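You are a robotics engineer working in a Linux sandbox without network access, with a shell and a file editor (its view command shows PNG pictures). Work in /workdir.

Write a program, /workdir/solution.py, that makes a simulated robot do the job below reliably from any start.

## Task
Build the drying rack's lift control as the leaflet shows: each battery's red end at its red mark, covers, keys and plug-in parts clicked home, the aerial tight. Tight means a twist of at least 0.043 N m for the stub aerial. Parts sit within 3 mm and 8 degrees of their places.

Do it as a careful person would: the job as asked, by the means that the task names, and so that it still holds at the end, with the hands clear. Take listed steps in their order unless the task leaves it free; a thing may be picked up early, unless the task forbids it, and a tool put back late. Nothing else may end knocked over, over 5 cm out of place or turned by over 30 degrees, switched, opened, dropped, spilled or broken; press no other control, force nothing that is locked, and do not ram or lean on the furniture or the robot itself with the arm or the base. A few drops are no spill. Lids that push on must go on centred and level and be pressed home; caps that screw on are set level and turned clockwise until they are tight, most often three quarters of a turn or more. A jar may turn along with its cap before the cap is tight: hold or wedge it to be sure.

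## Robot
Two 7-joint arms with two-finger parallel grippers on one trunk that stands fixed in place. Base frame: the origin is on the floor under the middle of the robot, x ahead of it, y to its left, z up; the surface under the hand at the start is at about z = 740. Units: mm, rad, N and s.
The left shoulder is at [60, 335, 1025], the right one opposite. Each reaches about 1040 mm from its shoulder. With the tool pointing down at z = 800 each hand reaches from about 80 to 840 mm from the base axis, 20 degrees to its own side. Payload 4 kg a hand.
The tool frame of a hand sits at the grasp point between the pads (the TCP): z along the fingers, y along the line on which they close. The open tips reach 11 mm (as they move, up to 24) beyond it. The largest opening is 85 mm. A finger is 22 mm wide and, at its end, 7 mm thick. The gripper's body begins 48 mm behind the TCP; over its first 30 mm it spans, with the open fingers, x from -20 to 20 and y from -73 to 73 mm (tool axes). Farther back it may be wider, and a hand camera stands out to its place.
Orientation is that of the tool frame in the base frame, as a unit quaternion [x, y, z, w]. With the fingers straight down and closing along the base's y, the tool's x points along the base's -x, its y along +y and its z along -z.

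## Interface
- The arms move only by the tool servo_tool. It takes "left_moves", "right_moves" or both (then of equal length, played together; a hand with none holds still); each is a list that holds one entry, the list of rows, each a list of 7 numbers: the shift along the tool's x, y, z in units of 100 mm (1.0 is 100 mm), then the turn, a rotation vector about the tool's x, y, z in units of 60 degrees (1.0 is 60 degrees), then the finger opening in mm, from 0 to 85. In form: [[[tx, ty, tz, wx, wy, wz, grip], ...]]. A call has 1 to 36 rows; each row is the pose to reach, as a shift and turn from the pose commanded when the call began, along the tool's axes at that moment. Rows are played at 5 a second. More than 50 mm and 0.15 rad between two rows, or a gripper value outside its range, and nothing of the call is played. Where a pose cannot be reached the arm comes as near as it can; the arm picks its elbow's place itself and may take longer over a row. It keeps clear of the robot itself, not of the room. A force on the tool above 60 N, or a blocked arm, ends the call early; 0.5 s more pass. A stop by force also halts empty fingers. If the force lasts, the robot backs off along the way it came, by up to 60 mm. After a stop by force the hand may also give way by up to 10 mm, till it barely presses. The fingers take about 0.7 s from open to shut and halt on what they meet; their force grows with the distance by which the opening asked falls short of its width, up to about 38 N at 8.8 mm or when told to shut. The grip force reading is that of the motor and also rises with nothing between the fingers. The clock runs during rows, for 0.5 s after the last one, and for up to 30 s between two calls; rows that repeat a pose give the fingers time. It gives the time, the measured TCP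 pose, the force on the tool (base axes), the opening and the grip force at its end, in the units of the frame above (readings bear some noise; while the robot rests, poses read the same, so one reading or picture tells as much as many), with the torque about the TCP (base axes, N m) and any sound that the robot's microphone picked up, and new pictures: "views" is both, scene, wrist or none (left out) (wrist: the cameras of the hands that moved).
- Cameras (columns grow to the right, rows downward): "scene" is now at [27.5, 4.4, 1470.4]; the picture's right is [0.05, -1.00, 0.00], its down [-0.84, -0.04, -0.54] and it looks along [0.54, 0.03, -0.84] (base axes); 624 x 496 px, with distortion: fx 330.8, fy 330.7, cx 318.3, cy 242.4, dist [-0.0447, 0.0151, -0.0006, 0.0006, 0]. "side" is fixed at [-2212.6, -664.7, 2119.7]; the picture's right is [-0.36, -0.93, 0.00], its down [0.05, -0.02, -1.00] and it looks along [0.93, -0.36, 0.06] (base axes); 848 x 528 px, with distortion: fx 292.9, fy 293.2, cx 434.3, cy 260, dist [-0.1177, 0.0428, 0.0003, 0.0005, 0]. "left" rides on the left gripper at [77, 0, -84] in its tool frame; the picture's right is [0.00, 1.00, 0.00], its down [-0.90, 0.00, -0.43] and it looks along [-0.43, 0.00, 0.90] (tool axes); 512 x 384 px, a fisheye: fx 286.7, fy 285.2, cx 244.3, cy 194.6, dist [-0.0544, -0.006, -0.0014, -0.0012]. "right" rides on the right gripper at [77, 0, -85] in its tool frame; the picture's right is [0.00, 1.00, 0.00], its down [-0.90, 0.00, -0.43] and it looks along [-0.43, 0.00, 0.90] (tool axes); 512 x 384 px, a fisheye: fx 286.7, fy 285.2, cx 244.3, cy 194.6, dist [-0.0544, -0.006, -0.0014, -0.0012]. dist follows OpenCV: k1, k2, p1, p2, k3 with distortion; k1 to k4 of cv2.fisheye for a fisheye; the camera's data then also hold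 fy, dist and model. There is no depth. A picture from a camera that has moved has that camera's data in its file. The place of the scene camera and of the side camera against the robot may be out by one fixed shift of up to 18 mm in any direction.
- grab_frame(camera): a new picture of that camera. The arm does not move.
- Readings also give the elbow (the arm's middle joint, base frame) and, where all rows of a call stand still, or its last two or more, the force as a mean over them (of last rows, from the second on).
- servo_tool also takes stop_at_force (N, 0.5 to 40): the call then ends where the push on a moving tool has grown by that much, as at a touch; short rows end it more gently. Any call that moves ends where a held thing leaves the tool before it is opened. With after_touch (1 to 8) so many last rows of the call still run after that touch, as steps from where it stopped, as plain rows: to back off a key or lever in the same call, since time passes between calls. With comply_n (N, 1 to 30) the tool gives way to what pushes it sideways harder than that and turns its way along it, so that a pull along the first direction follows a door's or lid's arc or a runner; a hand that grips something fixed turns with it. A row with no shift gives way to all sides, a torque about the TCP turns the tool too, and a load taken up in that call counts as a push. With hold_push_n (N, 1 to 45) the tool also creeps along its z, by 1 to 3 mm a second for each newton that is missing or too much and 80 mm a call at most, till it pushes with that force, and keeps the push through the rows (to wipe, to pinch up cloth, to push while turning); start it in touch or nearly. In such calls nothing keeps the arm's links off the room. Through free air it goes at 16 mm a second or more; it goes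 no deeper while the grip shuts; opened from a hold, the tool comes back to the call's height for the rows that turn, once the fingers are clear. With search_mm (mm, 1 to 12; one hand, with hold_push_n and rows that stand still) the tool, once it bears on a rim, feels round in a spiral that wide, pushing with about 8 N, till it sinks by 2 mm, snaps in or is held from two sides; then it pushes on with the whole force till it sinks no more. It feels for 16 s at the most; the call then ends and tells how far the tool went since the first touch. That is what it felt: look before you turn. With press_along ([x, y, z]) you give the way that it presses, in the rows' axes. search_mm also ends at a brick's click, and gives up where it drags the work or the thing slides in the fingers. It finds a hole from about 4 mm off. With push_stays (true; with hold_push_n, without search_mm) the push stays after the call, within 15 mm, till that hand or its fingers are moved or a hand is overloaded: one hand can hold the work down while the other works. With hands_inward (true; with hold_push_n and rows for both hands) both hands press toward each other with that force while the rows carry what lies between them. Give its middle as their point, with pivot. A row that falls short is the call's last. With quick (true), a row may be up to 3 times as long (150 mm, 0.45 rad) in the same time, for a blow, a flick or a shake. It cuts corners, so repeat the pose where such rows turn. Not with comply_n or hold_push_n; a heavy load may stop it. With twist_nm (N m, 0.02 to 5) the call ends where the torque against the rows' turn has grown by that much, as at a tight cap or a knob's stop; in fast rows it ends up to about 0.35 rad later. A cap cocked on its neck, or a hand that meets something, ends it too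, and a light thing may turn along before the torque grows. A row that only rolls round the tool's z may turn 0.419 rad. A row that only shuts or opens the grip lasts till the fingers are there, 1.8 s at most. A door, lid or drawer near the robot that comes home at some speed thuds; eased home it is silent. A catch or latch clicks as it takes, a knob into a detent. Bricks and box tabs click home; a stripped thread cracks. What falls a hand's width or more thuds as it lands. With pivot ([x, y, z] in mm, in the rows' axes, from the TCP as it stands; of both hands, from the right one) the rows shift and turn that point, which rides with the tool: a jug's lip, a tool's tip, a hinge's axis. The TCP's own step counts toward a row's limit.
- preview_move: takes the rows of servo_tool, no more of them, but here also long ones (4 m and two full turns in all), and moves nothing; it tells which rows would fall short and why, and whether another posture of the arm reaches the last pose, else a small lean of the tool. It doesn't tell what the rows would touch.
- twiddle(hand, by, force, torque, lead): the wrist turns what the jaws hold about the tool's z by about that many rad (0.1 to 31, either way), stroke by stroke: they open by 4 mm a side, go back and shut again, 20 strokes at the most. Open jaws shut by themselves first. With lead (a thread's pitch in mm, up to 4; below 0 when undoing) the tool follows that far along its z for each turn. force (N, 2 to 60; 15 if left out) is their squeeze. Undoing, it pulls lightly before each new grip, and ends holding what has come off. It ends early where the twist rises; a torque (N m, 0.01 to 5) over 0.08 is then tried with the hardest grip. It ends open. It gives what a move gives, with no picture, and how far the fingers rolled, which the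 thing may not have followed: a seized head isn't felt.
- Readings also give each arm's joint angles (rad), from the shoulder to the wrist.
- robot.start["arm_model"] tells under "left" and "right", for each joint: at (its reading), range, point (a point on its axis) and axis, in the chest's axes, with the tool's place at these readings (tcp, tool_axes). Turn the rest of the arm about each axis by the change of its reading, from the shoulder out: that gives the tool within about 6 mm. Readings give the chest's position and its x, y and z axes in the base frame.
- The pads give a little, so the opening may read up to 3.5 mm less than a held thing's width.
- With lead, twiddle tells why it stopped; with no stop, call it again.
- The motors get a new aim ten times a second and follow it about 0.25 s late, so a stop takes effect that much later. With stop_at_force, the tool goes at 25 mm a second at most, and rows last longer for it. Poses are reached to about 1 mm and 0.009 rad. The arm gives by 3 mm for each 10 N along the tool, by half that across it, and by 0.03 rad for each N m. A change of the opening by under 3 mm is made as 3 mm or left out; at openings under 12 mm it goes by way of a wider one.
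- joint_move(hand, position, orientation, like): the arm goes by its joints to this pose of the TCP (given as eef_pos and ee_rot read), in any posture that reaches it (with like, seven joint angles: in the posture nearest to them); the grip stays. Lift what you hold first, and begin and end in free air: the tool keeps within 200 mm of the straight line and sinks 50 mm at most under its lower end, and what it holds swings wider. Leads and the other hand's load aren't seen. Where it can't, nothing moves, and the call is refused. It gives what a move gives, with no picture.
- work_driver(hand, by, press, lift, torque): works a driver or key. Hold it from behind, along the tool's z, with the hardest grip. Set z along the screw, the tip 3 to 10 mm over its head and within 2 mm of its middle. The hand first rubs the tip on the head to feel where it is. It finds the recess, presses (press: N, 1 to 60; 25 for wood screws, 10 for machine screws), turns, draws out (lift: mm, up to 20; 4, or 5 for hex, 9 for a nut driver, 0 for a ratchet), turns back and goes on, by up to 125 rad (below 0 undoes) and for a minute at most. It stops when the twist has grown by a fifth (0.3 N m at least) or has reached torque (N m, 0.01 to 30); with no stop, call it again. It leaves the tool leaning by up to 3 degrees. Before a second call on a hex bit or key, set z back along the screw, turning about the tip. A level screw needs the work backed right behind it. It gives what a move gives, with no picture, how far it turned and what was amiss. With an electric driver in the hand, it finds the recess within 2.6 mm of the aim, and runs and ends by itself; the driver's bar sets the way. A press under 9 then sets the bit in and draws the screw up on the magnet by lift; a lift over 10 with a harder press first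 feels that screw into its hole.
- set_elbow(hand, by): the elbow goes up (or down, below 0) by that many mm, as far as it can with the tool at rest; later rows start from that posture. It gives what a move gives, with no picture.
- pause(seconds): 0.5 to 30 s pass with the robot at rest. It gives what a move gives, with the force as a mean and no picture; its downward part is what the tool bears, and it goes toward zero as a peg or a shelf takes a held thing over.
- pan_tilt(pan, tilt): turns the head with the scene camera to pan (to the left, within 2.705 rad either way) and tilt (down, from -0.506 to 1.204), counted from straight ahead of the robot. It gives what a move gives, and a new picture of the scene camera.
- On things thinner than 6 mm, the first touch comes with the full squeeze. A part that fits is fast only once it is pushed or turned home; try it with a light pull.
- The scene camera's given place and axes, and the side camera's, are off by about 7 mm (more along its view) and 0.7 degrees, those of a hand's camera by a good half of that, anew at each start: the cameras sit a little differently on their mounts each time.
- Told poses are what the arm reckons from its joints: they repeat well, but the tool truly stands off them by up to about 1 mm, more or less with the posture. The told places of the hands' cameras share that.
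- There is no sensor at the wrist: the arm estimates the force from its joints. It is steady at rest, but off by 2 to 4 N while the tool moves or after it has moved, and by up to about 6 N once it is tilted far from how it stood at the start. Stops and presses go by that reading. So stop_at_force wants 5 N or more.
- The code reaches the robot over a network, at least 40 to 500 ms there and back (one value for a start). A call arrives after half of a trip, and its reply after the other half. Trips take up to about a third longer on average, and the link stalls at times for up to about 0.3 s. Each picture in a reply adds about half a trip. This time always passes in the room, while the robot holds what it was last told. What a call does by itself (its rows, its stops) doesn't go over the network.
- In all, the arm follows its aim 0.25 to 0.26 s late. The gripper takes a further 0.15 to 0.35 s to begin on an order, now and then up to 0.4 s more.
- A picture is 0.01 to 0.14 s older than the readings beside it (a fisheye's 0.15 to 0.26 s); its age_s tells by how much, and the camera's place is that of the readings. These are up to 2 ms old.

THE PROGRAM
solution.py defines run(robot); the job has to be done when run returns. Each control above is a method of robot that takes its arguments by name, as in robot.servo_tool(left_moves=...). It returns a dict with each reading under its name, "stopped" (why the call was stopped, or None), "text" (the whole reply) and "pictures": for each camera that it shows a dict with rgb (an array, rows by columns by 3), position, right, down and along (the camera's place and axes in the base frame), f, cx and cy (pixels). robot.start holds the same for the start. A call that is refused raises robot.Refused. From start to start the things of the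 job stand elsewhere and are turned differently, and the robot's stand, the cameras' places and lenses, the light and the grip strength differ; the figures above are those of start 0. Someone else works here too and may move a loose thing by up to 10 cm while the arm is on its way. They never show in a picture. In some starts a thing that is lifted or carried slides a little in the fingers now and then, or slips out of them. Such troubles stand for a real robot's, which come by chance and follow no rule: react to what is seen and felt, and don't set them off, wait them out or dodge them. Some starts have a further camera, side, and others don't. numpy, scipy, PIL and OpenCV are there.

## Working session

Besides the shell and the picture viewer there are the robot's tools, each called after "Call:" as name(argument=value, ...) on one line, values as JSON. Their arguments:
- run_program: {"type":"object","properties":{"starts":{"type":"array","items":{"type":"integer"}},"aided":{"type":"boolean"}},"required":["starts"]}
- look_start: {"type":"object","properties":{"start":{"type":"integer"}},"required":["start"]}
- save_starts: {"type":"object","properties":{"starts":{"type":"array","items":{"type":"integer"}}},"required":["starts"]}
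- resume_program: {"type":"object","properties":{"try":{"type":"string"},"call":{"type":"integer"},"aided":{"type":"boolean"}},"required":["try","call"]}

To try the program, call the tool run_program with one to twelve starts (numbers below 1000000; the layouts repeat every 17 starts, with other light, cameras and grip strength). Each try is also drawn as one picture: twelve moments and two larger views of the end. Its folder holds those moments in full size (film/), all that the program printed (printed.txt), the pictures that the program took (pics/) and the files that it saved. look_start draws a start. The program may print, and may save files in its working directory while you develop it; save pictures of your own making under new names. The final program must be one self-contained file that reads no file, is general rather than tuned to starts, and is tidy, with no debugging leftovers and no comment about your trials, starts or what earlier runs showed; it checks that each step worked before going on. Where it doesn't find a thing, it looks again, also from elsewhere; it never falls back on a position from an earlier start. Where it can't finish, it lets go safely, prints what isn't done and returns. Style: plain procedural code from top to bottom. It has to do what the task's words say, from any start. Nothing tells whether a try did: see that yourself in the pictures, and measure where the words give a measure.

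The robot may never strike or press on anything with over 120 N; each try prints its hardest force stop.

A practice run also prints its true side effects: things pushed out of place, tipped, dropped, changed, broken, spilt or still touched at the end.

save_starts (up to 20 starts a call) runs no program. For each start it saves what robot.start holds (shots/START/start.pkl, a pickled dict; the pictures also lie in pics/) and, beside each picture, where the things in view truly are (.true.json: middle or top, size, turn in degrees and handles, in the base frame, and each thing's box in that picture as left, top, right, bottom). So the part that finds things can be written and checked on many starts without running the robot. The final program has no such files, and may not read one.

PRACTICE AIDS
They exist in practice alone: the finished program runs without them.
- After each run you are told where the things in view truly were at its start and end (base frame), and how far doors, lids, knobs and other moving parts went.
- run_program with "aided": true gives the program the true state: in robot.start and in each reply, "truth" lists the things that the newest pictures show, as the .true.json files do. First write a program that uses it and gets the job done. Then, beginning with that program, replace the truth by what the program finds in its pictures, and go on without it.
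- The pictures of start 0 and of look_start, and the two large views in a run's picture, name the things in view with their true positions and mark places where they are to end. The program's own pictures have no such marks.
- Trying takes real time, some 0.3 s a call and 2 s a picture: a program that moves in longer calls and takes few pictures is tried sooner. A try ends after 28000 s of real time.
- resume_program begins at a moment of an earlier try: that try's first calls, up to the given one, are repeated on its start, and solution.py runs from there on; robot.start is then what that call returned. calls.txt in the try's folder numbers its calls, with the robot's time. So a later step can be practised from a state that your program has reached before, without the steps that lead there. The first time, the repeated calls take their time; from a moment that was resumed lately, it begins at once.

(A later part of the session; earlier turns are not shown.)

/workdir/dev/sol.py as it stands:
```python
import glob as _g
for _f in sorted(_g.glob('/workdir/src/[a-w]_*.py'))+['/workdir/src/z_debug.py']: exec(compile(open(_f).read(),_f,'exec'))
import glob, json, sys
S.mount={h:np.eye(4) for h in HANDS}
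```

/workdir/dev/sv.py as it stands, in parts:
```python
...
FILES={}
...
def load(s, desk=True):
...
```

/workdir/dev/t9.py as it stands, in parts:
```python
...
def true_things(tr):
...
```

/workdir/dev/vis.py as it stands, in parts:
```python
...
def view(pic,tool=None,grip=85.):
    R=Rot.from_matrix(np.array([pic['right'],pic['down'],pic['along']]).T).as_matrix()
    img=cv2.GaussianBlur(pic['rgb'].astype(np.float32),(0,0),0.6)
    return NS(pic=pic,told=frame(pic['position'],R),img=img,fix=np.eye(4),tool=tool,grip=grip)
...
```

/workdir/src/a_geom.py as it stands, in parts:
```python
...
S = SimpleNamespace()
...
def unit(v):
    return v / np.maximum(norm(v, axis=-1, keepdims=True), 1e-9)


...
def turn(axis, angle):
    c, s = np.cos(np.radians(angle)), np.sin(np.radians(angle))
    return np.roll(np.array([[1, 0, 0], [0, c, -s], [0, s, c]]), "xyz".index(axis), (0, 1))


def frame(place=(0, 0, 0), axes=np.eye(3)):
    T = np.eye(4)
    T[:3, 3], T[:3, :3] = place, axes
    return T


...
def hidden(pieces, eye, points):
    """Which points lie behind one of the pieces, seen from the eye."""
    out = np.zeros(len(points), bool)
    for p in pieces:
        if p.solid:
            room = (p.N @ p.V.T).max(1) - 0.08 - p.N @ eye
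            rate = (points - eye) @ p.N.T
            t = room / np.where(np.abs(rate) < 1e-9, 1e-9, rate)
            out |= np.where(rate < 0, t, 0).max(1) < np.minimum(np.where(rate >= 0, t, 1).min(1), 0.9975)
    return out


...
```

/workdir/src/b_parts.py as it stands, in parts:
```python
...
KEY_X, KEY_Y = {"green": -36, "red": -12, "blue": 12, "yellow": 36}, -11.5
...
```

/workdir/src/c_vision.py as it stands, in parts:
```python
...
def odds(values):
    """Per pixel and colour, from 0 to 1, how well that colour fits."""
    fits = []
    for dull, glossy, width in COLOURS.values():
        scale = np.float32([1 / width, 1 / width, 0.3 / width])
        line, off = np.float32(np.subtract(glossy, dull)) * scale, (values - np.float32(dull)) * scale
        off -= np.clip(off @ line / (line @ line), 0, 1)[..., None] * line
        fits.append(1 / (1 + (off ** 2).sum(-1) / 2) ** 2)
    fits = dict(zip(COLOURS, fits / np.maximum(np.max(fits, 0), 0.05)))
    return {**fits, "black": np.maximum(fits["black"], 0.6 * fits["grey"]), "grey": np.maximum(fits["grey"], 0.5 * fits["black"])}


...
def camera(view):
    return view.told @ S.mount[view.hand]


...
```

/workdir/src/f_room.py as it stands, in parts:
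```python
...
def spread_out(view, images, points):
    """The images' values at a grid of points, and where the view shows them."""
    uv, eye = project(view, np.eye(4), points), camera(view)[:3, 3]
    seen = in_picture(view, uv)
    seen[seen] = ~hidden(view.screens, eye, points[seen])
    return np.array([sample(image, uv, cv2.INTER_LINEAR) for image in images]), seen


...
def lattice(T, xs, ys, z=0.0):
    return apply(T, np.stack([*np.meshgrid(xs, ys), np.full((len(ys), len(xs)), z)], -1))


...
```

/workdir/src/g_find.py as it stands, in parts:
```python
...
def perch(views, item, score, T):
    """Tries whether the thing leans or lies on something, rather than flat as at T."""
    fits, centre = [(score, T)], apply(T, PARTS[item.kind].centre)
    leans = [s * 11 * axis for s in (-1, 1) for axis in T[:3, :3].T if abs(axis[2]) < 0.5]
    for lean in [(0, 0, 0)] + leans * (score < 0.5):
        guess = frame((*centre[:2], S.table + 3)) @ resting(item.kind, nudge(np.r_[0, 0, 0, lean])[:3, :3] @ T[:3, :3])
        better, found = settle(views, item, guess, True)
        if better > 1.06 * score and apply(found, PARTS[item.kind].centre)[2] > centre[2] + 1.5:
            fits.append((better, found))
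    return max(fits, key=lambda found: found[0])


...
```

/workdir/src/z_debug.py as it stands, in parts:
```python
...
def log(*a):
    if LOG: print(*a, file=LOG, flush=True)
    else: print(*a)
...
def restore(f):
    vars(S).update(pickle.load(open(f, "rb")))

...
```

```bash
cd /workdir; python3 - <<'E'
g=open('src/g_find.py').read()
g=g.replace("leans * (score < 0.5)","(leans if score < 0.5 else [])")
open('src/g_find.py','w').write(g)
a=open('src/a_geom.py').read()
a=a.replace('''            rate = (points - eye) @ p.N.T
            t = room / np.where(np.abs(rate) < 1e-9, 1e-9, rate)
            out |= np.where(rate < 0, t, 0).max(1) < np.minimum(np.where(rate >= 0, t, 1).min(1), 0.9975)''','''            rate = p.N @ rays
            t = room[:, None] / np.where(rate == 0, 1e-9, rate)
            out |= np.where(rate < 0, t, 0).max(0) < np.minimum(np.where(rate >= 0, t, 1).min(0), 0.9975)''').replace("    out = np.zeros(len(points), bool)\n","    out, rays = np.zeros(len(points), bool), (points - eye).T.copy()\n")
open('src/a_geom.py','w').write(a)
c=open('src/c_vision.py').read()
c=c.replace("(1 + (off ** 2).sum(-1) / 2)","(1 + off ** 2 @ np.float32([0.5, 0.5, 0.5]))")
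open('src/c_vision.py','w').write(c)
E
cd dev; export OMP_NUM_THREADS=1 OPENBLAS_NUM_THREADS=1;  python3 -m cProfile -s tottime t15.py 25 > /tmp/p.txt 2>&1; head -16 /tmp/p.txt
(python3 t15.py 0 3 5 12 18 19 21 23 24 > /tmp/a.txt &  python3 t15.py 25 26 27 28 30 31 32 33 > /tmp/b.txt; wait); cat /tmp/a.txt /tmp/b.txt; cd ../pics; python3 -c "
import cv2,numpy as np
I=[cv2.imread('m%d.jpg'%s) for s in (3,12,26,25,28,31)]
cv2.imwrite('v.jpg',np.vstack([np.hstack(I[i:i+2]) for i in (0,2,4)]))"
```

```text
25 8 15 z 740.1 13 446 shel 0.63 plat 0.60 cove 0.80 boar 0.53 batt 0.61/0.49 batt 0.55 whee 0.38/0.33 aeri 0.34 gree 0.80 red 0.55/0.34 blue 0.72/0.46 yell 0.67/0.45 buzz 0.62
         3401749 function calls (3385482 primitive calls) in 26.204 seconds

   Ordered by: internal time

   ncalls  tottime  percall  cumtime  percall filename:lineno(function)
     2148   11.497    0.005   11.497    0.005 {filter2D}
     4647    2.438    0.001    2.915    0.001 a_geom.py:137(hidden)
    11191    1.761    0.000    1.761    0.000 {remap}
   148498    1.603    0.000    1.603    0.000 {method 'reduce' of 'numpy.ufunc' objects}
    27074    1.042    0.000    2.523    0.000 c_vision.py:86(project)
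       15    0.725    0.048    0.787    0.052 c_vision.py:63(odds)
    41018    0.593    0.000    0.593    0.000 a_geom.py:61(apply)
     2109    0.401    0.000    3.826    0.002 c_vision.py:115(find_edges)
    27074    0.336    0.000    0.443    0.000 _polynomial_impl.py:711(polyval)
       60    0.319    0.005    5.595    0.093 c_vision.py:132(adjust)
0 9 14 z 739.3 14 442 shel 0.57 plat 0.71 cove 0.80 boar 0.40 batt 0.62/0.60 batt 0.60 whee 0.70 aeri 0.41 gree 0.62 red 0.57 blue 0.64/0.41 yell 0.60/0.33 radi 0.41 buzz 0.59
3 7 13 z 739.6 14 399 shel 0.56 plat 0.67 cove 0.73 boar 0.32 batt 0.46/0.27 batt 0.55(E1.6) whee 0.65 aeri 0.35/0.25 gree 0.64 red 0.67/0.47 blue 0.55/0.37 yell 0.63/0.30 radi 0.49 buzz 0.20/0.12(E99.0)
5 9 15 z 739.6 14 423 shel 0.52 plat 0.60 cove 0.75 boar 0.40 batt 0.68/0.39 batt 0.47(E2.0) whee 0.55 aeri 0.29/0.14 gree 0.52/0.33 red 0.53/0.25 blue 0.57/0.37 yell 0.60/0.42 radi 0.45 buzz 0.59
12 7 15 z 739.7 14 375 shel 0.50 plat 0.57 cove 0.78 boar 0.32 batt 0.56/0.39 batt 0.39 whee 0.56 aeri 0.23/0.10 gree 0.43/0.23 red 0.63/0.32 blue 0.63/0.35 yell 0.62/0.37 radi 0.46 buzz 0.31
18 9 14 z 740.0 14 428 shel 0.58 plat 0.68 cove 0.79 boar 0.40 batt 0.71/0.64 batt 0.64 whee 0.66 aeri 0.37/0.22 gree 0.62/0.29 red 0.62 blue 0.65/0.30 yell 0.57/0.33 radi 0.53 buzz 0.63
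19 10 15 z 739.7 14 419 shel 0.51 plat 0.56 cove 0.80 boar 0.42 batt 0.53/0.49 batt 0.49 whee 0.69 aeri 0.30/0.15 gree 0.60 red 0.72 blue 0.51 yell 0.68/0.34 radi 0.35 buzz 0.54
21 9 15 z 740.0 14 443 shel 0.53 plat 0.59 cove 0.75 boar 0.43 batt 0.39/0.32 batt 0.41 whee 0.72 aeri 0.32/0.15 gree 0.66/0.29 red 0.65 blue 0.65/0.35 yell 0.41/0.34 radi 0.45 buzz 0.57
23 8 14 z 739.8 14 437 shel 0.58 plat 0.71 cove 0.78 boar 0.44 batt 0.66/0.29 batt 0.47 whee 0.72/0.31 aeri 0.36/0.18 gree 0.70 red 0.68/0.35 blue 0.66/0.33 yell 0.39/0.37 radi 0.45 buzz 0.58
24 8 13 z 739.8 14 422 shel 0.52 plat 0.66 cove 0.77 boar 0.37 batt 0.54/0.29 batt 0.46 whee 0.70 aeri 0.21/0.22(E3.0) gree 0.61/0.30 red 0.64/0.31 blue 0.63 yell 0.72/0.42 radi 0.39 buzz 0.61
25 8 14 z 740.1 13 446 shel 0.63 plat 0.60 cove 0.80 boar 0.53 batt 0.61/0.49 batt 0.55 whee 0.38/0.33 aeri 0.34 gree 0.80 red 0.55/0.34 blue 0.72/0.46 yell 0.67/0.45 buzz 0.62
26 8 14 z 739.6 14 489 shel 0.59 plat 0.63 cove 0.79 boar 0.42 batt 0.52/0.40 batt 0.47 whee 0.67 aeri 0.30/0.13 gree 0.54/0.25 red 0.67/0.34 blue 0.63/0.27 yell 0.64 radi 0.53 buzz 0.61
27 8 14 z 739.7 14 434 shel 0.58 plat 0.63 cove 0.81 boar 0.46 batt 0.58/0.46 batt 0.61 whee 0.56/0.38 aeri 0.32/0.17 gree 0.68/0.36 red 0.66/0.32 blue 0.68/0.36 yell 0.61/0.41 radi 0.48 buzz 0.58
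28 9 14 z 739.5 14 427 shel 0.62 plat 0.50 cove 0.85 boar 0.34 batt 0.59/0.50(E8.4) batt 0.50(E1.7) whee 0.61/0.29 aeri 0.38/0.23 gree 0.55/0.33 red 0.73/0.49 blue 0.74 yell 0.69/0.32 radi 0.42 buzz 0.65
30 9 16 z 740.1 14 435 shel 0.57 plat 0.65 cove 0.76 boar 0.44 batt 0.58/0.56 batt 0.56 whee 0.66 aeri 0.33/0.18 gree 0.69/0.31 red 0.60/0.37 blue 0.64 yell 0.57/0.33 radi 0.19(E2.6) buzz 0.54
31 9 15 z 739.8 13 462 shel 0.63 plat 0.60 cove 0.83 boar 0.41 batt 0.66/0.41 batt 0.48 whee 0.71 aeri 0.37/0.18 gree 0.65 red 0.61/0.31 blue 0.70 yell 0.65/0.31 buzz 0.64
32 7 14 z 739.7 14 417 shel 0.56 plat 0.60 cove 0.82 boar 0.41 batt 0.52/0.31 batt 0.31 whee 0.68 aeri 0.32 gree 0.61/0.28 red 0.60/0.28 blue 0.70 yell 0.68/0.30 radi 0.43 buzz 0.61
33 8 13 z 739.3 14 437 shel 0.61 plat 0.63 cove 0.77 boar 0.38(E1.6) batt 0.72(E1.8) batt 0.50 whee 0.64 aeri 0.31/0.24 gree 0.56 red 0.59 blue 0.67/0.39 yell 0.60/0.42 radi 0.50 buzz 0.60
```

View /workdir/pics/v.jpg

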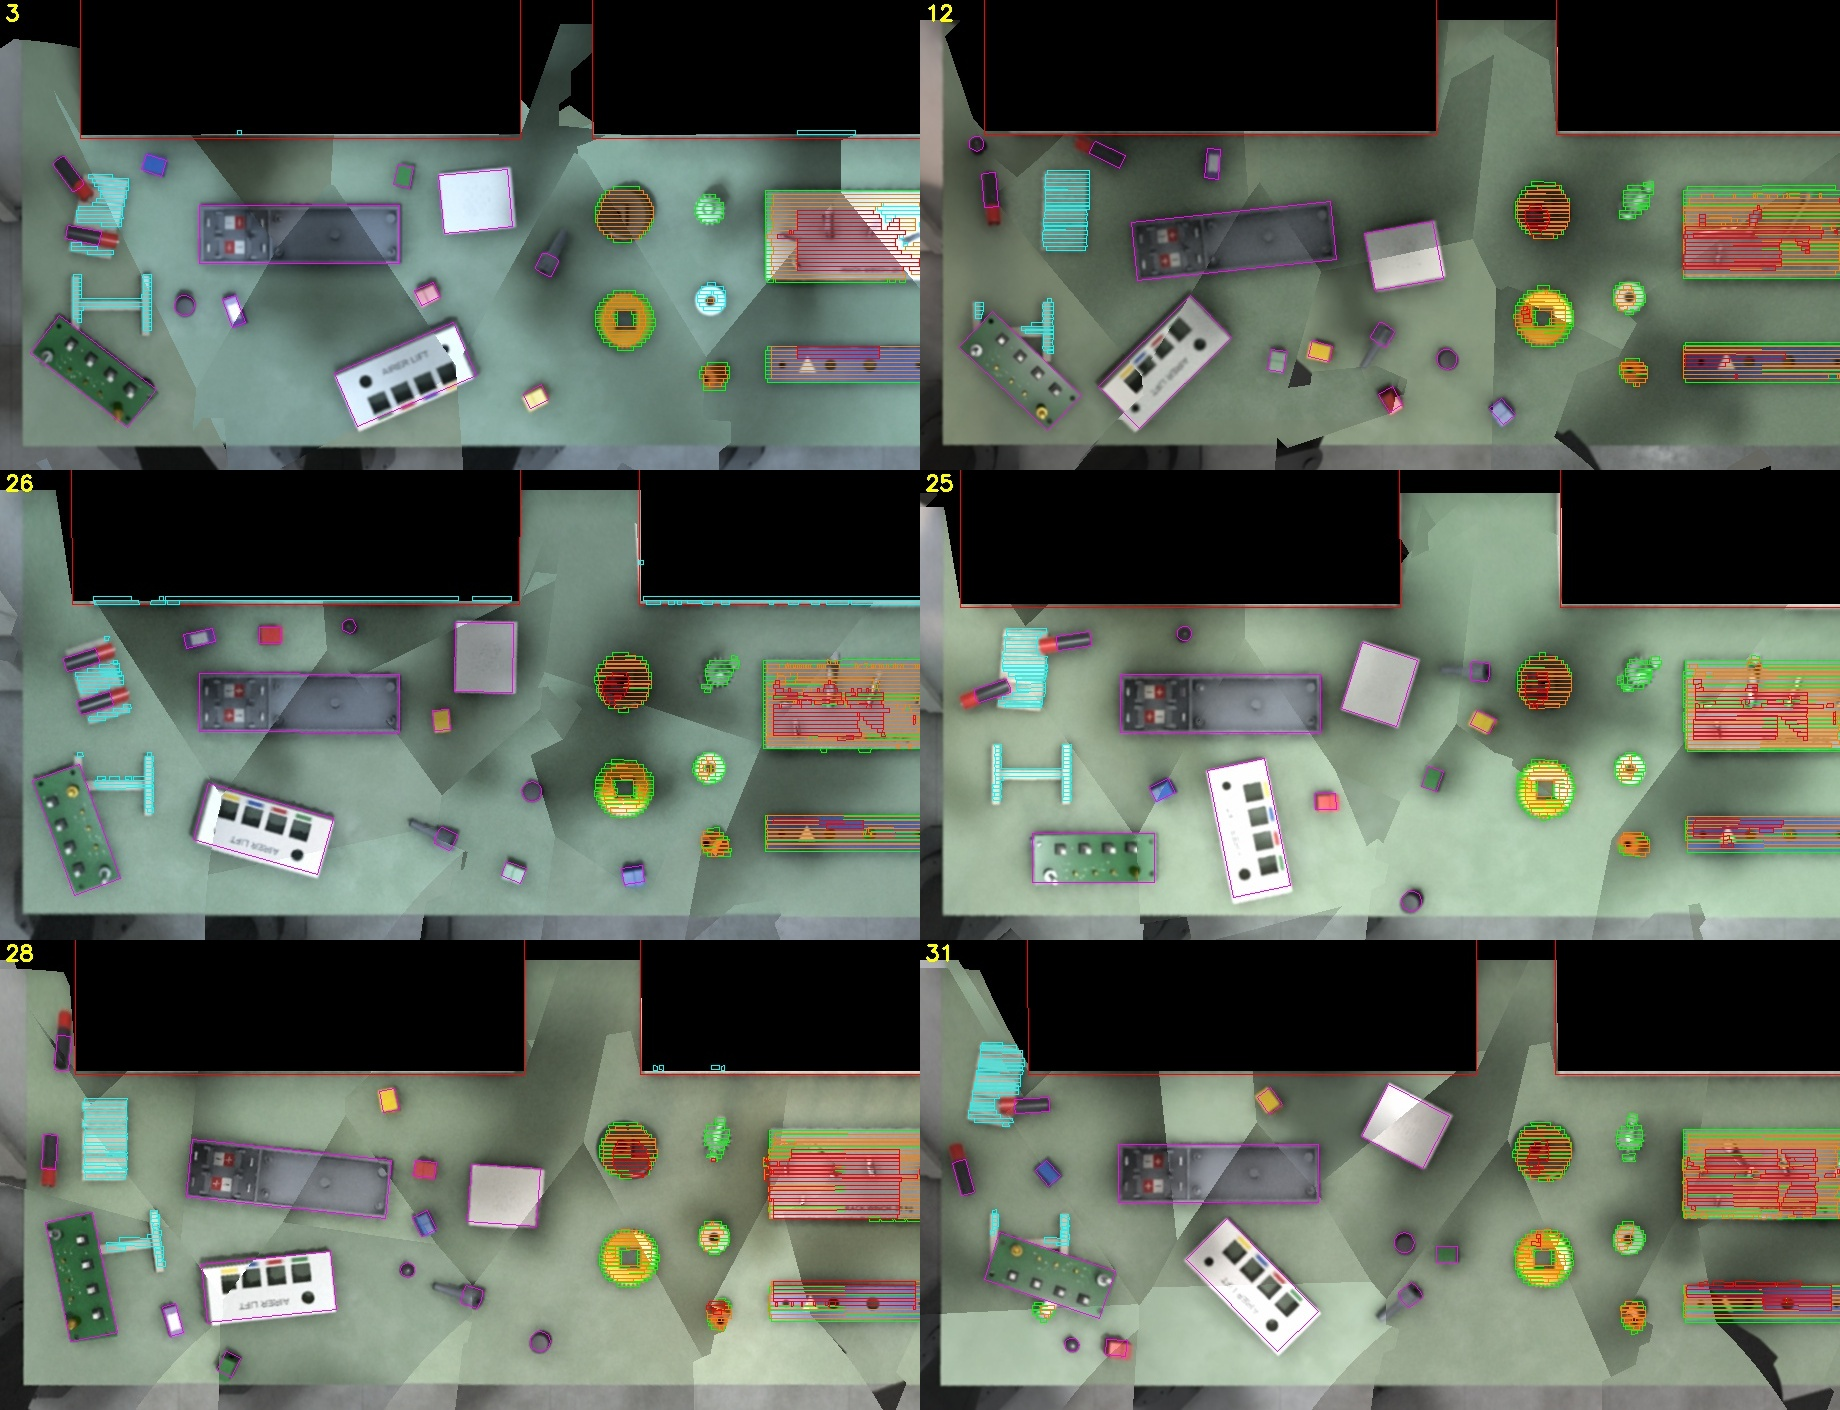

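```bash
cd /workdir/dev; export OMP_NUM_THREADS=1 OPENBLAS_NUM_THREADS=1; cat > t17.py <<'E'
from t9 import true_things
from sv import *
def dimple(view,T):
    """How much darker the middle of the key's lower face looks than its rim, and how well the view shows that face."""
    g=np.arange(-6,6.1,1.5); P=lattice(T,g,g); val,seen=spread_out(view,[np.log(view.image.sum(2)+10)],P)
    ray=camera(view)[:3,3]-T[:3,3]; facing=-unit(ray)@T[:3,2]
    mid=np.maximum(*np.abs(np.meshgrid(g,g)))
    return (np.median(val[0][(mid>4)&(mid<5)])-val[0][mid<2].mean()), facing*seen.all(), norm(ray)
ims=[]
for s in FILES:
    first,views,tr=load(s,False); restore('st%d.pkl'%s); L=true_things(tr); row=[]
    for v in views: v.screens=v.screens+S.leaflets
    for it in S.things:
        if it.kind in KEY_X:
            t=[t for t in L if t.kind==it.kind]
            T=it.T
            if t and t[0].T[:3,2]@T[:3,2]<0: T=T@frame((0,0,20.8),turn('x',180))
            F=T@frame((0,0,20.8),turn('x',180)); e=[]
            for Q in (T,F):
                D=[d for d in (dimple(v,Q) for v in views) if d[1]>.3 and d[2]<450]; w=np.array([(d[1]/d[2]*300)**3 for d in D])
                e.append((np.dot(w,[d[0] for d in D])/max(w.sum(),1e-9),w.sum()))
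            row.append('%s %+.2f(%.2f) %+.2f(%.2f) %s'%(it.kind[:3],*e[0],*e[1],'' if t and abs(t[0].T[:3,2]@T[:3,2])>.95 else '?'))
    print(s,' | '.join(row))
E
python3 t17.py
```

```text
0 gre +0.00(0.00) +0.00(0.00)  | red +0.28(0.16) +0.00(0.00)  | blu +0.61(0.62) +0.00(0.00)  | yel +0.44(0.10) +0.05(0.16) 
12 gre +0.49(0.14) +0.00(0.00)  | red +0.50(0.49) +0.00(0.00)  | blu +0.00(0.00) +0.11(0.41)  | yel +0.51(0.25) +0.07(0.16) 
3 gre +0.00(0.00) +0.08(0.21)  | red +0.21(0.08) +0.02(0.27)  | blu +0.00(0.00) +0.00(0.15)  | yel +0.10(0.07) +0.04(0.35) 
5 gre +0.00(0.00) +0.09(0.52)  | red +0.50(0.08) +0.07(0.44)  | blu +0.65(0.13) -0.00(0.30)  | yel +0.48(0.08) +0.02(0.53) 
18 gre +0.64(0.16) +0.00(0.00)  | red +0.84(0.07) +0.05(0.41)  | blu +0.46(0.07) +0.00(0.10)  | yel +0.00(0.00) +0.01(0.28) 
19 gre +0.23(0.23) +0.00(0.00)  | red +0.00(0.00) -0.02(0.28)  | blu +0.00(0.00) +0.09(0.03)  | yel +0.12(0.16) -0.01(0.16) 
21 gre +0.42(0.03) +0.00(0.00)  | red +0.39(0.09) +0.00(0.00)  | blu +0.00(0.00) +0.05(0.30)  | yel +0.00(0.00) +0.04(0.25) 
23 gre +0.64(0.05) +0.01(0.08)  | red +0.00(0.00) -0.01(0.06)  | blu +0.00(0.00) +0.10(0.16)  | yel +0.00(0.00) +0.07(0.12) 
24 gre +0.00(0.00) +0.07(0.13)  | red +0.48(0.04) +0.00(0.00)  | blu +0.36(0.37) +0.09(0.13)  | yel +0.40(0.36) +0.04(0.04) 
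25 gre +0.00(0.00) +0.00(0.00)  | red +0.21(0.34) +0.12(0.21)  | blu +0.37(0.15) +0.06(0.36)  | yel +0.53(0.21) +0.02(0.30) 
26 gre +0.63(0.42) +0.00(0.00)  | red +0.43(0.08) +0.07(0.26)  | blu +0.37(0.18) +0.18(0.07)  | yel +0.00(0.00) +0.00(0.00) 
27 gre +0.66(0.28) +0.03(0.03)  | red +0.32(0.23) +0.00(0.00)  | blu +0.19(0.05) +0.00(0.00)  | yel -0.01(0.05) +0.00(0.00) 
28 gre +0.60(0.31) +0.00(0.00)  | red +0.82(0.16) -0.00(0.33)  | blu +0.46(0.04) +0.13(0.03)  | yel +0.18(0.24) +0.00(0.00) 
30 gre +0.00(0.00) +0.03(0.10)  | red +0.47(0.22) +0.00(0.00)  | blu +0.00(0.00) -0.01(0.44)  | yel +0.00(0.00) +0.00(0.00) 
31 gre +0.50(0.43) +0.08(0.13)  | red +0.25(0.12) +0.08(0.08)  | blu +0.00(0.00) +0.02(0.12)  | yel +0.10(0.30) +0.00(0.00) 
32 gre +0.00(0.00) +0.00(0.00)  | red +0.52(0.14) +0.00(0.00)  | blu +0.24(0.04) +0.19(0.04)  | yel +0.00(0.00) +0.00(0.00) 
33 gre +0.60(0.17) +0.13(0.39)  | red +0.00(0.00) +0.06(0.19)  | blu +0.56(0.18) +0.10(0.18)  | yel +0.42(0.59) +0.00(0.00) 
```

```bash
cd /workdir; ls -la . src dev; wc -l src/*.py; cat build.sh; cat src/a_geom.py src/b_parts.py
```

```text
.:
total 76
drwxr-xr-x  8 agent agent  4096 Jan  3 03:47 .
drwxr-xr-x 22 root  root   4096 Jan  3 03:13 ..
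-rwxr-xr-x  1 agent agent   217 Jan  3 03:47 build.sh
drwxr-xr-x  2 agent agent  4096 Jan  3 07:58 dev
drwxr-xr-x  2 agent agent  4096 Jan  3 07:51 pics
drwxr-xr-x 40 agent agent  4096 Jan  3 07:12 runs
drwxr-xr-x 19 agent agent  4096 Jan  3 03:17 shots
-rw-r--r--  1 agent agent 39172 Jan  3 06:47 solution.py
drwxr-xr-x  2 agent agent  4096 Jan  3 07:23 src
drwxr-xr-x  3 agent agent  4096 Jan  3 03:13 start0

dev:
total 25600
drwxr-xr-x 2 agent agent    4096 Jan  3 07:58 .
drwxr-xr-x 8 agent agent    4096 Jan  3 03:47 ..
-rw-r--r-- 1 agent agent    1421 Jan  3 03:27 cal1.py
-rw-r--r-- 1 agent agent    1796 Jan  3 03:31 cal2.py
-rw-r--r-- 1 agent agent     951 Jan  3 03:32 cal3.py
-rw-r--r-- 1 agent agent     869 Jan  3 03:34 cal4.py
-rw-r--r-- 1 agent agent    1132 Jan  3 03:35 cal5.py
-rw-r--r-- 1 agent agent   79547 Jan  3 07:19 cal_all.pkl
-rw-r--r-- 1 agent agent     457 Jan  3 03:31 fix0.pkl
-rw-r--r-- 1 agent agent 1047915 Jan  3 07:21 hues.pkl
-rw-r--r-- 1 agent agent    2256 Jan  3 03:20 lib0.py
-rw-r--r-- 1 agent agent     586 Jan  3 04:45 m2.py
-rw-r--r-- 1 agent agent    1086 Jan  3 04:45 m3.py
-rw-r--r-- 1 agent agent    1623 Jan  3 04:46 m4.py
-rw-r--r-- 1 agent agent     986 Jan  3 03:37 m_board.py
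-rw-r--r-- 1 agent agent    1186 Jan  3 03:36 m_shell.py
-rw-r--r-- 1 agent agent    1602 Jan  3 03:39 m_small.py
-rw-r--r-- 1 agent agent    1303 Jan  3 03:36 meas.py
-rw-r--r-- 1 agent agent    1150 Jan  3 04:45 meas2.py
-rw-r--r-- 1 agent agent    1135 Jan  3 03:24 mont.py
-rw-r--r-- 1 agent agent     415 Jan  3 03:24 show.py
-rw-r--r-- 1 agent agent     201 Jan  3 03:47 sol.py
-rw-r--r-- 1 agent agent 1479192 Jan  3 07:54 st0.pkl
-rw-r--r-- 1 agent agent 1394379 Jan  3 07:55 st12.pkl
-rw-r--r-- 1 agent agent 1460584 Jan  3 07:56 st18.pkl
-rw-r--r-- 1 agent agent 1450058 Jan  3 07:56 st19.pkl
-rw-r--r-- 1 agent agent 1480772 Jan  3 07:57 st21.pkl
-rw-r--r-- 1 agent agent 1472907 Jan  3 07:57 st23.pkl
-rw-r--r-- 1 agent agent 1454874 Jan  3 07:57 st24.pkl
-rw-r--r-- 1 agent agent 1460382 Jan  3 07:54 st25.pkl
-rw-r--r-- 1 agent agent 1536273 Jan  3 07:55 st26.pkl
-rw-r--r-- 1 agent agent 1469816 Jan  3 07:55 st27.pkl
-rw-r--r-- 1 agent agent 1461116 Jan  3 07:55 st28.pkl
-rw-r--r-- 1 agent agent 1425639 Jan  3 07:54 st3.pkl
-rw-r--r-- 1 agent agent 1470524 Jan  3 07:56 st30.pkl
-rw-r--r-- 1 agent agent 1482417 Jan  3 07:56 st31.pkl
-rw-r--r-- 1 agent agent 1446088 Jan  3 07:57 st32.pkl
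-rw-r--r-- 1 agent agent 1472737 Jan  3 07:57 st33.pkl
-rw-r--r-- 1 agent agent 1454853 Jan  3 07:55 st5.pkl
-rw-r--r-- 1 agent agent    1281 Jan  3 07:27 sv.py
-rw-r--r-- 1 agent agent    1559 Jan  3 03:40 t1.py
-rw-r--r-- 1 agent agent    1040 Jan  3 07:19 t10.py
-rw-r--r-- 1 agent agent    2036 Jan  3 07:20 t11.py
-rw-r--r-- 1 agent agent    2667 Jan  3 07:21 t12.py
-rw-r--r-- 1 agent agent     258 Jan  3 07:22 t13.py
-rw-r--r-- 1 agent agent     666 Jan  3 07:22 t14.py
-rw-r--r-- 1 agent agent    1727 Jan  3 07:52 t15.py
-rw-r--r-- 1 agent agent     642 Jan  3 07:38 t16.py
-rw-r--r-- 1 agent agent    1310 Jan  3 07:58 t17.py
-rw-r--r-- 1 agent agent     868 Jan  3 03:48 t2.py
-rw-r--r-- 1 agent agent     321 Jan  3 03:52 t3.py
-rw-r--r-- 1 agent agent    1385 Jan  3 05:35 t4.py
-rw-r--r-- 1 agent agent     465 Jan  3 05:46 t5.py
-rw-r--r-- 1 agent agent     920 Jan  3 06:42 t6.py
-rw-r--r-- 1 agent agent     970 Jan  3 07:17 t7.py
-rw-r--r-- 1 agent agent    1508 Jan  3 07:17 t8.py
-rw-r--r-- 1 agent agent    2078 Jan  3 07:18 t9.py
-rw-r--r-- 1 agent agent     401 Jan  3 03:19 und.py
-rw-r--r-- 1 agent agent    7056 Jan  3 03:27 vis.py

src:
total 108
drwxr-xr-x 2 agent agent  4096 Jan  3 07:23 .
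drwxr-xr-x 8 agent agent  4096 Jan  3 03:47 ..
-rw-r--r-- 1 agent agent  4955 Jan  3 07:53 a_geom.py
-rw-r--r-- 1 agent agent  4615 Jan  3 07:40 b_parts.py
-rw-r--r-- 1 agent agent  7632 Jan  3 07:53 c_vision.py
-rw-r--r-- 1 agent agent  3725 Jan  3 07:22 d_arm.py
-rw-r--r-- 1 agent agent 10502 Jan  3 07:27 e_plan.py
-rw-r--r-- 1 agent agent  4459 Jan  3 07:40 f_room.py
-rw-r--r-- 1 agent agent 11676 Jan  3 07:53 g_find.py
-rw-r--r-- 1 agent agent  5528 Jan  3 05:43 h_job.py
-rw-r--r-- 1 agent agent  6344 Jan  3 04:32 x0_common.py
-rw-r--r-- 1 agent agent  2601 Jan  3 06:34 x1_exp.py
-rw-r--r-- 1 agent agent  1185 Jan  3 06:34 x2_exp.py
-rw-r--r-- 1 agent agent  1105 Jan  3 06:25 x3_exp.py
-rw-r--r-- 1 agent agent   497 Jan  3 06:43 x4_exp.py
-rw-r--r-- 1 agent agent  5352 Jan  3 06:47 z_debug.py
  155 src/a_geom.py
   83 src/b_parts.py
  159 src/c_vision.py
   96 src/d_arm.py
  222 src/e_plan.py
   94 src/f_room.py
  223 src/g_find.py
  129 src/h_job.py
   95 src/x0_common.py
    8 src/x1_exp.py
   23 src/x2_exp.py
   13 src/x3_exp.py
    7 src/x4_exp.py
   86 src/z_debug.py
 1393 total
#!/bin/bash
# usage: build.sh file...   (concatenates src files into solution.py)
cd /workdir; cat $(for f in "$@"; do ls src/$f*.py; done) > solution.py; python3 -c "import ast;ast.parse(open('solution.py').read())"
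"""Builds the lift control of the drying rack as its leaflet shows.

Frames are 4 x 4 matrices, lengths mm, angles degrees.  Things are found with
the hand cameras and located by fitting the edges of small solid models.
"""
from functools import cache
from heapq import heappop, heappush
from itertools import product
from types import SimpleNamespace

import cv2
import numpy as np
from numpy.linalg import inv, norm
from scipy.spatial.transform import Rotation

HANDS = ("left", "right")
SIDE = {"left": 1, "right": -1}
UP = np.array([0.0, 0.0, 1.0])
DOWN = np.diag([-1.0, 1.0, -1.0])
S = SimpleNamespace()


class Trouble(Exception):
    """A step did not work."""


# ---------------------------------------------------------------- geometry

def unit(v):
    return v / np.maximum(norm(v, axis=-1, keepdims=True), 1e-9)


def wrap(angle, period=360):
    return (angle + period / 2) % period - period / 2


def turn(axis, angle):
    c, s = np.cos(np.radians(angle)), np.sin(np.radians(angle))
    return np.roll(np.array([[1, 0, 0], [0, c, -s], [0, s, c]]), "xyz".index(axis), (0, 1))


def frame(place=(0, 0, 0), axes=np.eye(3)):
    T = np.eye(4)
    T[:3, 3], T[:3, :3] = place, axes
    return T


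def flat(x, y, z, yaw=0):
    return frame((x, y, z), turn("z", yaw))


def nudge(d):
    """The frame of a shift and a rotation vector."""
    return frame(d[:3], cv2.Rodrigues(np.radians(d[3:]))[0])


def rotvec(R):
    return Rotation.from_matrix(R).as_rotvec(degrees=True)


def apply(T, points):
    return points @ T[:3, :3].T + T[:3, 3]


def raised(T, dz):
    return frame(UP * dz) @ T


def heading(v):
    return np.degrees(np.arctan2(v[1], v[0]))


def between(a, b):
    return np.degrees(np.arccos(np.clip(unit(a) @ unit(b), -1, 1)))


def swing(a, b):
    """The shortest turn that takes direction a to b, as a rotation vector."""
    return unit(np.cross(a, b)) * between(a, b)


def rect(x, y, a, b):
    return np.array([x, y]) + np.array([[-a, -b], [a, -b], [a, b], [-a, b]]) / 2


def disc(x, y, d):
    t = np.arange(20) * np.pi / 10
    return np.array([x, y]) + 0.503 * d * np.stack([np.cos(t), np.sin(t)], 1)


def solid(low, high, z0, z1, colour):
    """A convex piece between two outlines: corners, face normals and edges."""
    n = len(low)
    V = np.vstack([np.c_[low, np.full(n, z0)], np.c_[high, np.full(n, z1)]]).astype(float)
    i, j = np.arange(n), (np.arange(n) + 1) % n
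    N = np.vstack([unit(np.cross(V[j] - V[i], V[i + n] - V[i])), -UP, UP])
    lines = [line for a, b in zip(i, j)
             for line in ((a, b, a, n, False), (a + n, b + n, a, n + 1, False), (b, b + n, a, b, n > 8))]
    return SimpleNamespace(V=V, N=N, lines=lines, colour=colour, solid=True, round=n > 8,
                           middle=frame((V.min(0) + V.max(0)) / 2), halves=np.ptp(V, axis=0) / 2)


def box(x, y, a, b, z0, z1, colour=None):
    return solid(rect(x, y, a, b), rect(x, y, a, b), z0, z1, colour)


def rod(x, y, d, z0, z1, colour=None, top=None):
    return solid(disc(x, y, d), disc(x, y, top or d), z0, z1, colour)


def mark(outline, z, colour=None, facing=1):
    """A flat patch on a surface."""
    n = len(outline)
    return SimpleNamespace(V=np.c_[outline, np.full(n, z)], N=facing * UP[None], colour=colour, solid=False,
                           middle=np.eye(4), lines=[(a, (a + 1) % n, 0, 0, False) for a in range(n)])


def placed(pieces, T):
    return [SimpleNamespace(**{**vars(p), "V": apply(T, p.V), "N": p.N @ T[:3, :3].T, "middle": T @ p.middle})
            for p in pieces]


def model(pieces, step=1.5):
    """Points along the edges of the pieces, with their direction and the normals on either side."""
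    rows = []
    for p in pieces:
        for a, b, f, g, smooth in p.lines:
            d = p.V[b] - p.V[a]
            n = max(1, int(norm(d) / step + 0.137))
            t = (np.arange(n)[:, None] + 0.5) / n
            rows.append(np.c_[p.V[a] + t * d, np.tile(np.r_[unit(d), p.N[f], p.N[g], smooth], (n, 1))])
    M = np.vstack(rows)
    return SimpleNamespace(pieces=pieces, P=M[:, :3], along=M[:, 3:6], N1=M[:, 6:9], N2=M[:, 9:12],
                           smooth=M[:, 12] > 0)


def hidden(pieces, eye, points):
    """Which points lie behind one of the pieces, seen from the eye."""
    out, rays = np.zeros(len(points), bool), (points - eye).T.copy()
    for p in pieces:
        if p.solid:
            room = (p.N @ p.V.T).max(1) - 0.08 - p.N @ eye
            rate = p.N @ rays
            t = room[:, None] / np.where(rate == 0, 1e-9, rate)
            out |= np.where(rate < 0, t, 0).max(0) < np.minimum(np.where(rate >= 0, t, 1).min(0), 0.9975)
    return out


def visible(m, eye):
    """The indices of the model's edge points that the eye sees."""
    ray = unit(eye - m.P)
    a, b = (m.N1 * ray).sum(1), (m.N2 * ray).sum(1)
    i = np.flatnonzero(np.where(m.smooth, (a > 0) != (b > 0), np.maximum(a, b) > 0.02))
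    return i[~hidden(m.pieces, eye, m.P[i])]


# ---------------------------------------------------------------- the parts
# Each part's z points up as it is built in, from its lower face.  A battery's
# z runs from its middle to its red end.

BAY_X, SLOT_Y = -65.5, 12.5
KEY_X, KEY_Y = {"green": -36, "red": -12, "blue": 12, "yellow": 36}, -11.5
BOARD_X = 35.5


def shell_pieces():
    floor = box(0, 0, 200, 58, 0, 4, "grey")
    floor.lines = []
    pieces = [floor, box(-30.2, 0, 2.8, 52, 4, 10, "grey")]
    for k in (-1, 1):
        y = k * SLOT_Y
        pieces += [box(0, k * 27.5, 200, 3, 0, 10, "grey"), box(k * 98.5, 0, 3, 52, 0, 10, "grey")]
        for j in (-1, 1):
            pieces += [box(BAY_X + j * 27.1, y, 1.8, 7.7, 4, 17, "grey"),
                       box(BAY_X + j * 14.1, y, 5.7, 20, 4, 8, "grey"),
                       mark(rect(BAY_X + j * 5.05, y, 10.1, 13.1), 4.3, "red" if j == k else "white")]
            pieces += [box(BAY_X + j * 17.1, y + i * 9.1, 5.7, 2.8, 4, 15.3, "grey") for i in (-1, 1)]
    for x, y in ((-56.2, 16.6), (-56.2, -16.6), (56.2, -16.6)):
        pieces += [rod(BOARD_X + x, y, 9, 4, 10, "grey"), rod(BOARD_X + x, y, 4.1, 10, 16.1, "grey")]
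    return pieces + [rod(BOARD_X + 56.2, 16.6, 9, 4, 10, "grey"), rod(BOARD_X, 0, 9, 4, 10, "grey")]


def board_pieces():
    pieces = [box(0, 0, 122, 49, 0, 3, "green")]
    for x in KEY_X.values():
        pieces += [box(x, KEY_Y, 9.8, 9.8, 3, 7.8, "black"), box(x, KEY_Y, 4.5, 4.5, 7.8, 16.1, "white")]
    pieces += [mark(disc(x, y, 5.3), 3) for x, y in ((-56.2, 16.6), (-56.2, -16.6), (56.2, -16.6))]
    pieces += [rod(x, 12.5, 2.8, 3, 7) for x in (-17, 1, 21)]
    return pieces + [rod(-40, 12.5, 9.8, 3, 15.8, "yellow"), rod(-40, 12.5, 6, 15.8, 24.5, "yellow"),
                     rod(47, 12.5, 11, 3, 11), rod(47, 12.5, 5.6, 11, 24.7)]


def plate_pieces():
    pieces = [box(0, 0, 129.8, 58, 0, 17.5, "white"),
              mark(disc(-40, 12.5, 12.2), 17.5, "black"), mark(disc(47, 12.5, 8.8), 17.5, "black")]
    for colour, x in KEY_X.items():
        pieces += [mark(rect(x, KEY_Y, 18, 18), 17.5, "black"), mark(rect(x, -24.5, 15.5, 4.2), 17.5, colour)]
    return pieces


def part(pieces, seats=(), lows=(), entry=0.0, centre=None, tilts=(0,)):
    """seats: its frames in the shell; lows: finger tip heights over its lower side;
    entry: the height over the seat at which it meets its pins; tilts: the ways it can lie."""
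    corners, body = np.vstack([p.V for p in pieces]), pieces[0].V
    size = np.ptp(body, axis=0)
    return SimpleNamespace(pieces=pieces, model=model(pieces, 2.5 if size.max() > 60 else 1.2), seats=seats,
                           lows=lows, entry=entry, round=len(body) > 8, size=size, body=body,
                           centre=body.mean(0) if centre is None else np.array(centre),
                           low=corners.min(0), high=corners.max(0), lies=[turn("y", tilt) for tilt in tilts])


def seats(x, y, z, ways):
    return [flat(x, y, z, yaw) for yaw in np.arange(ways) * 360 / ways]


PARTS = {
    "shell": part(shell_pieces()),
    "battery": part([rod(0, 0, 13.8, -24.7, 8.7, "black"), rod(0, 0, 13.8, 8.7, 24.7, "red")],
                    [flat(BAY_X, SLOT_Y * k, 15, 90 - 90 * k) @ frame(axes=turn("x", spin) @ turn("y", 90))
                     for k in (1, -1) for spin in (0, -12, 12)], (4.5,), 7, (0, 0, 0), (90,)),
    "board": part(board_pieces(), seats(BOARD_X, 0, 10, 1), (0.8,), 6),
    "radio": part([box(0, 0, 29.6, 13.8, 0, 9.4, "purple"), mark(rect(0, 0, 15.9, 9.9), 9.4, "white")],
                  seats(BOARD_X - 8, 12.5, 13, 2), (2.5,), 6),
    "buzzer": part([rod(0, 0, 13.9, 0, 7.7, "black"), rod(0, 0, 13.9, 7.7, 9.9, "black", 11.6), mark(disc(0, 0, 2.4), 9.9)],
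                   seats(BOARD_X + 21, 12.5, 13, 12), (2.5,), 6),
    "cover": part([box(0, 0, 69, 58, 0, 17.5, "white")], seats(BAY_X, 0, 10, 2), (6,), 7),
    "plate": part(plate_pieces(), seats(BOARD_X - 0.2, 0, 10, 1), (6,), 10),
    "aerial": part([rod(0, 0, 18.2, 0, 16.5, "grey"), rod(0, 0, 18.2, 16.5, 22.3, "grey", 9.8),
                    rod(0, 0, 9.8, 22.3, 47.4, "grey", 8.4)], seats(BOARD_X - 40, 12.5, 28, 12), (3,), 8, (0, 0, 10.5), (99, 0)),
    "wheel": part([rod(0, 0, 19.8, 0, 14.4, "black")], seats(BOARD_X + 47, 12.5, 28, 12), (4,), 7),
    **{colour: part([box(0, 0, 15.8, 15.8, 0, 20.8, colour), mark(rect(0, 0, 5.1, 5.1), 0, "black", -1)],
                    seats(BOARD_X + x, KEY_Y, 18, 4), (2.5, 11.5), 9, tilts=(90, 0)) for colour, x in KEY_X.items()},
}


def thing(kind, T=None):
    return SimpleNamespace(kind=kind, T=T, pieces=PARTS[kind].pieces, model=PARTS[kind].model)
```

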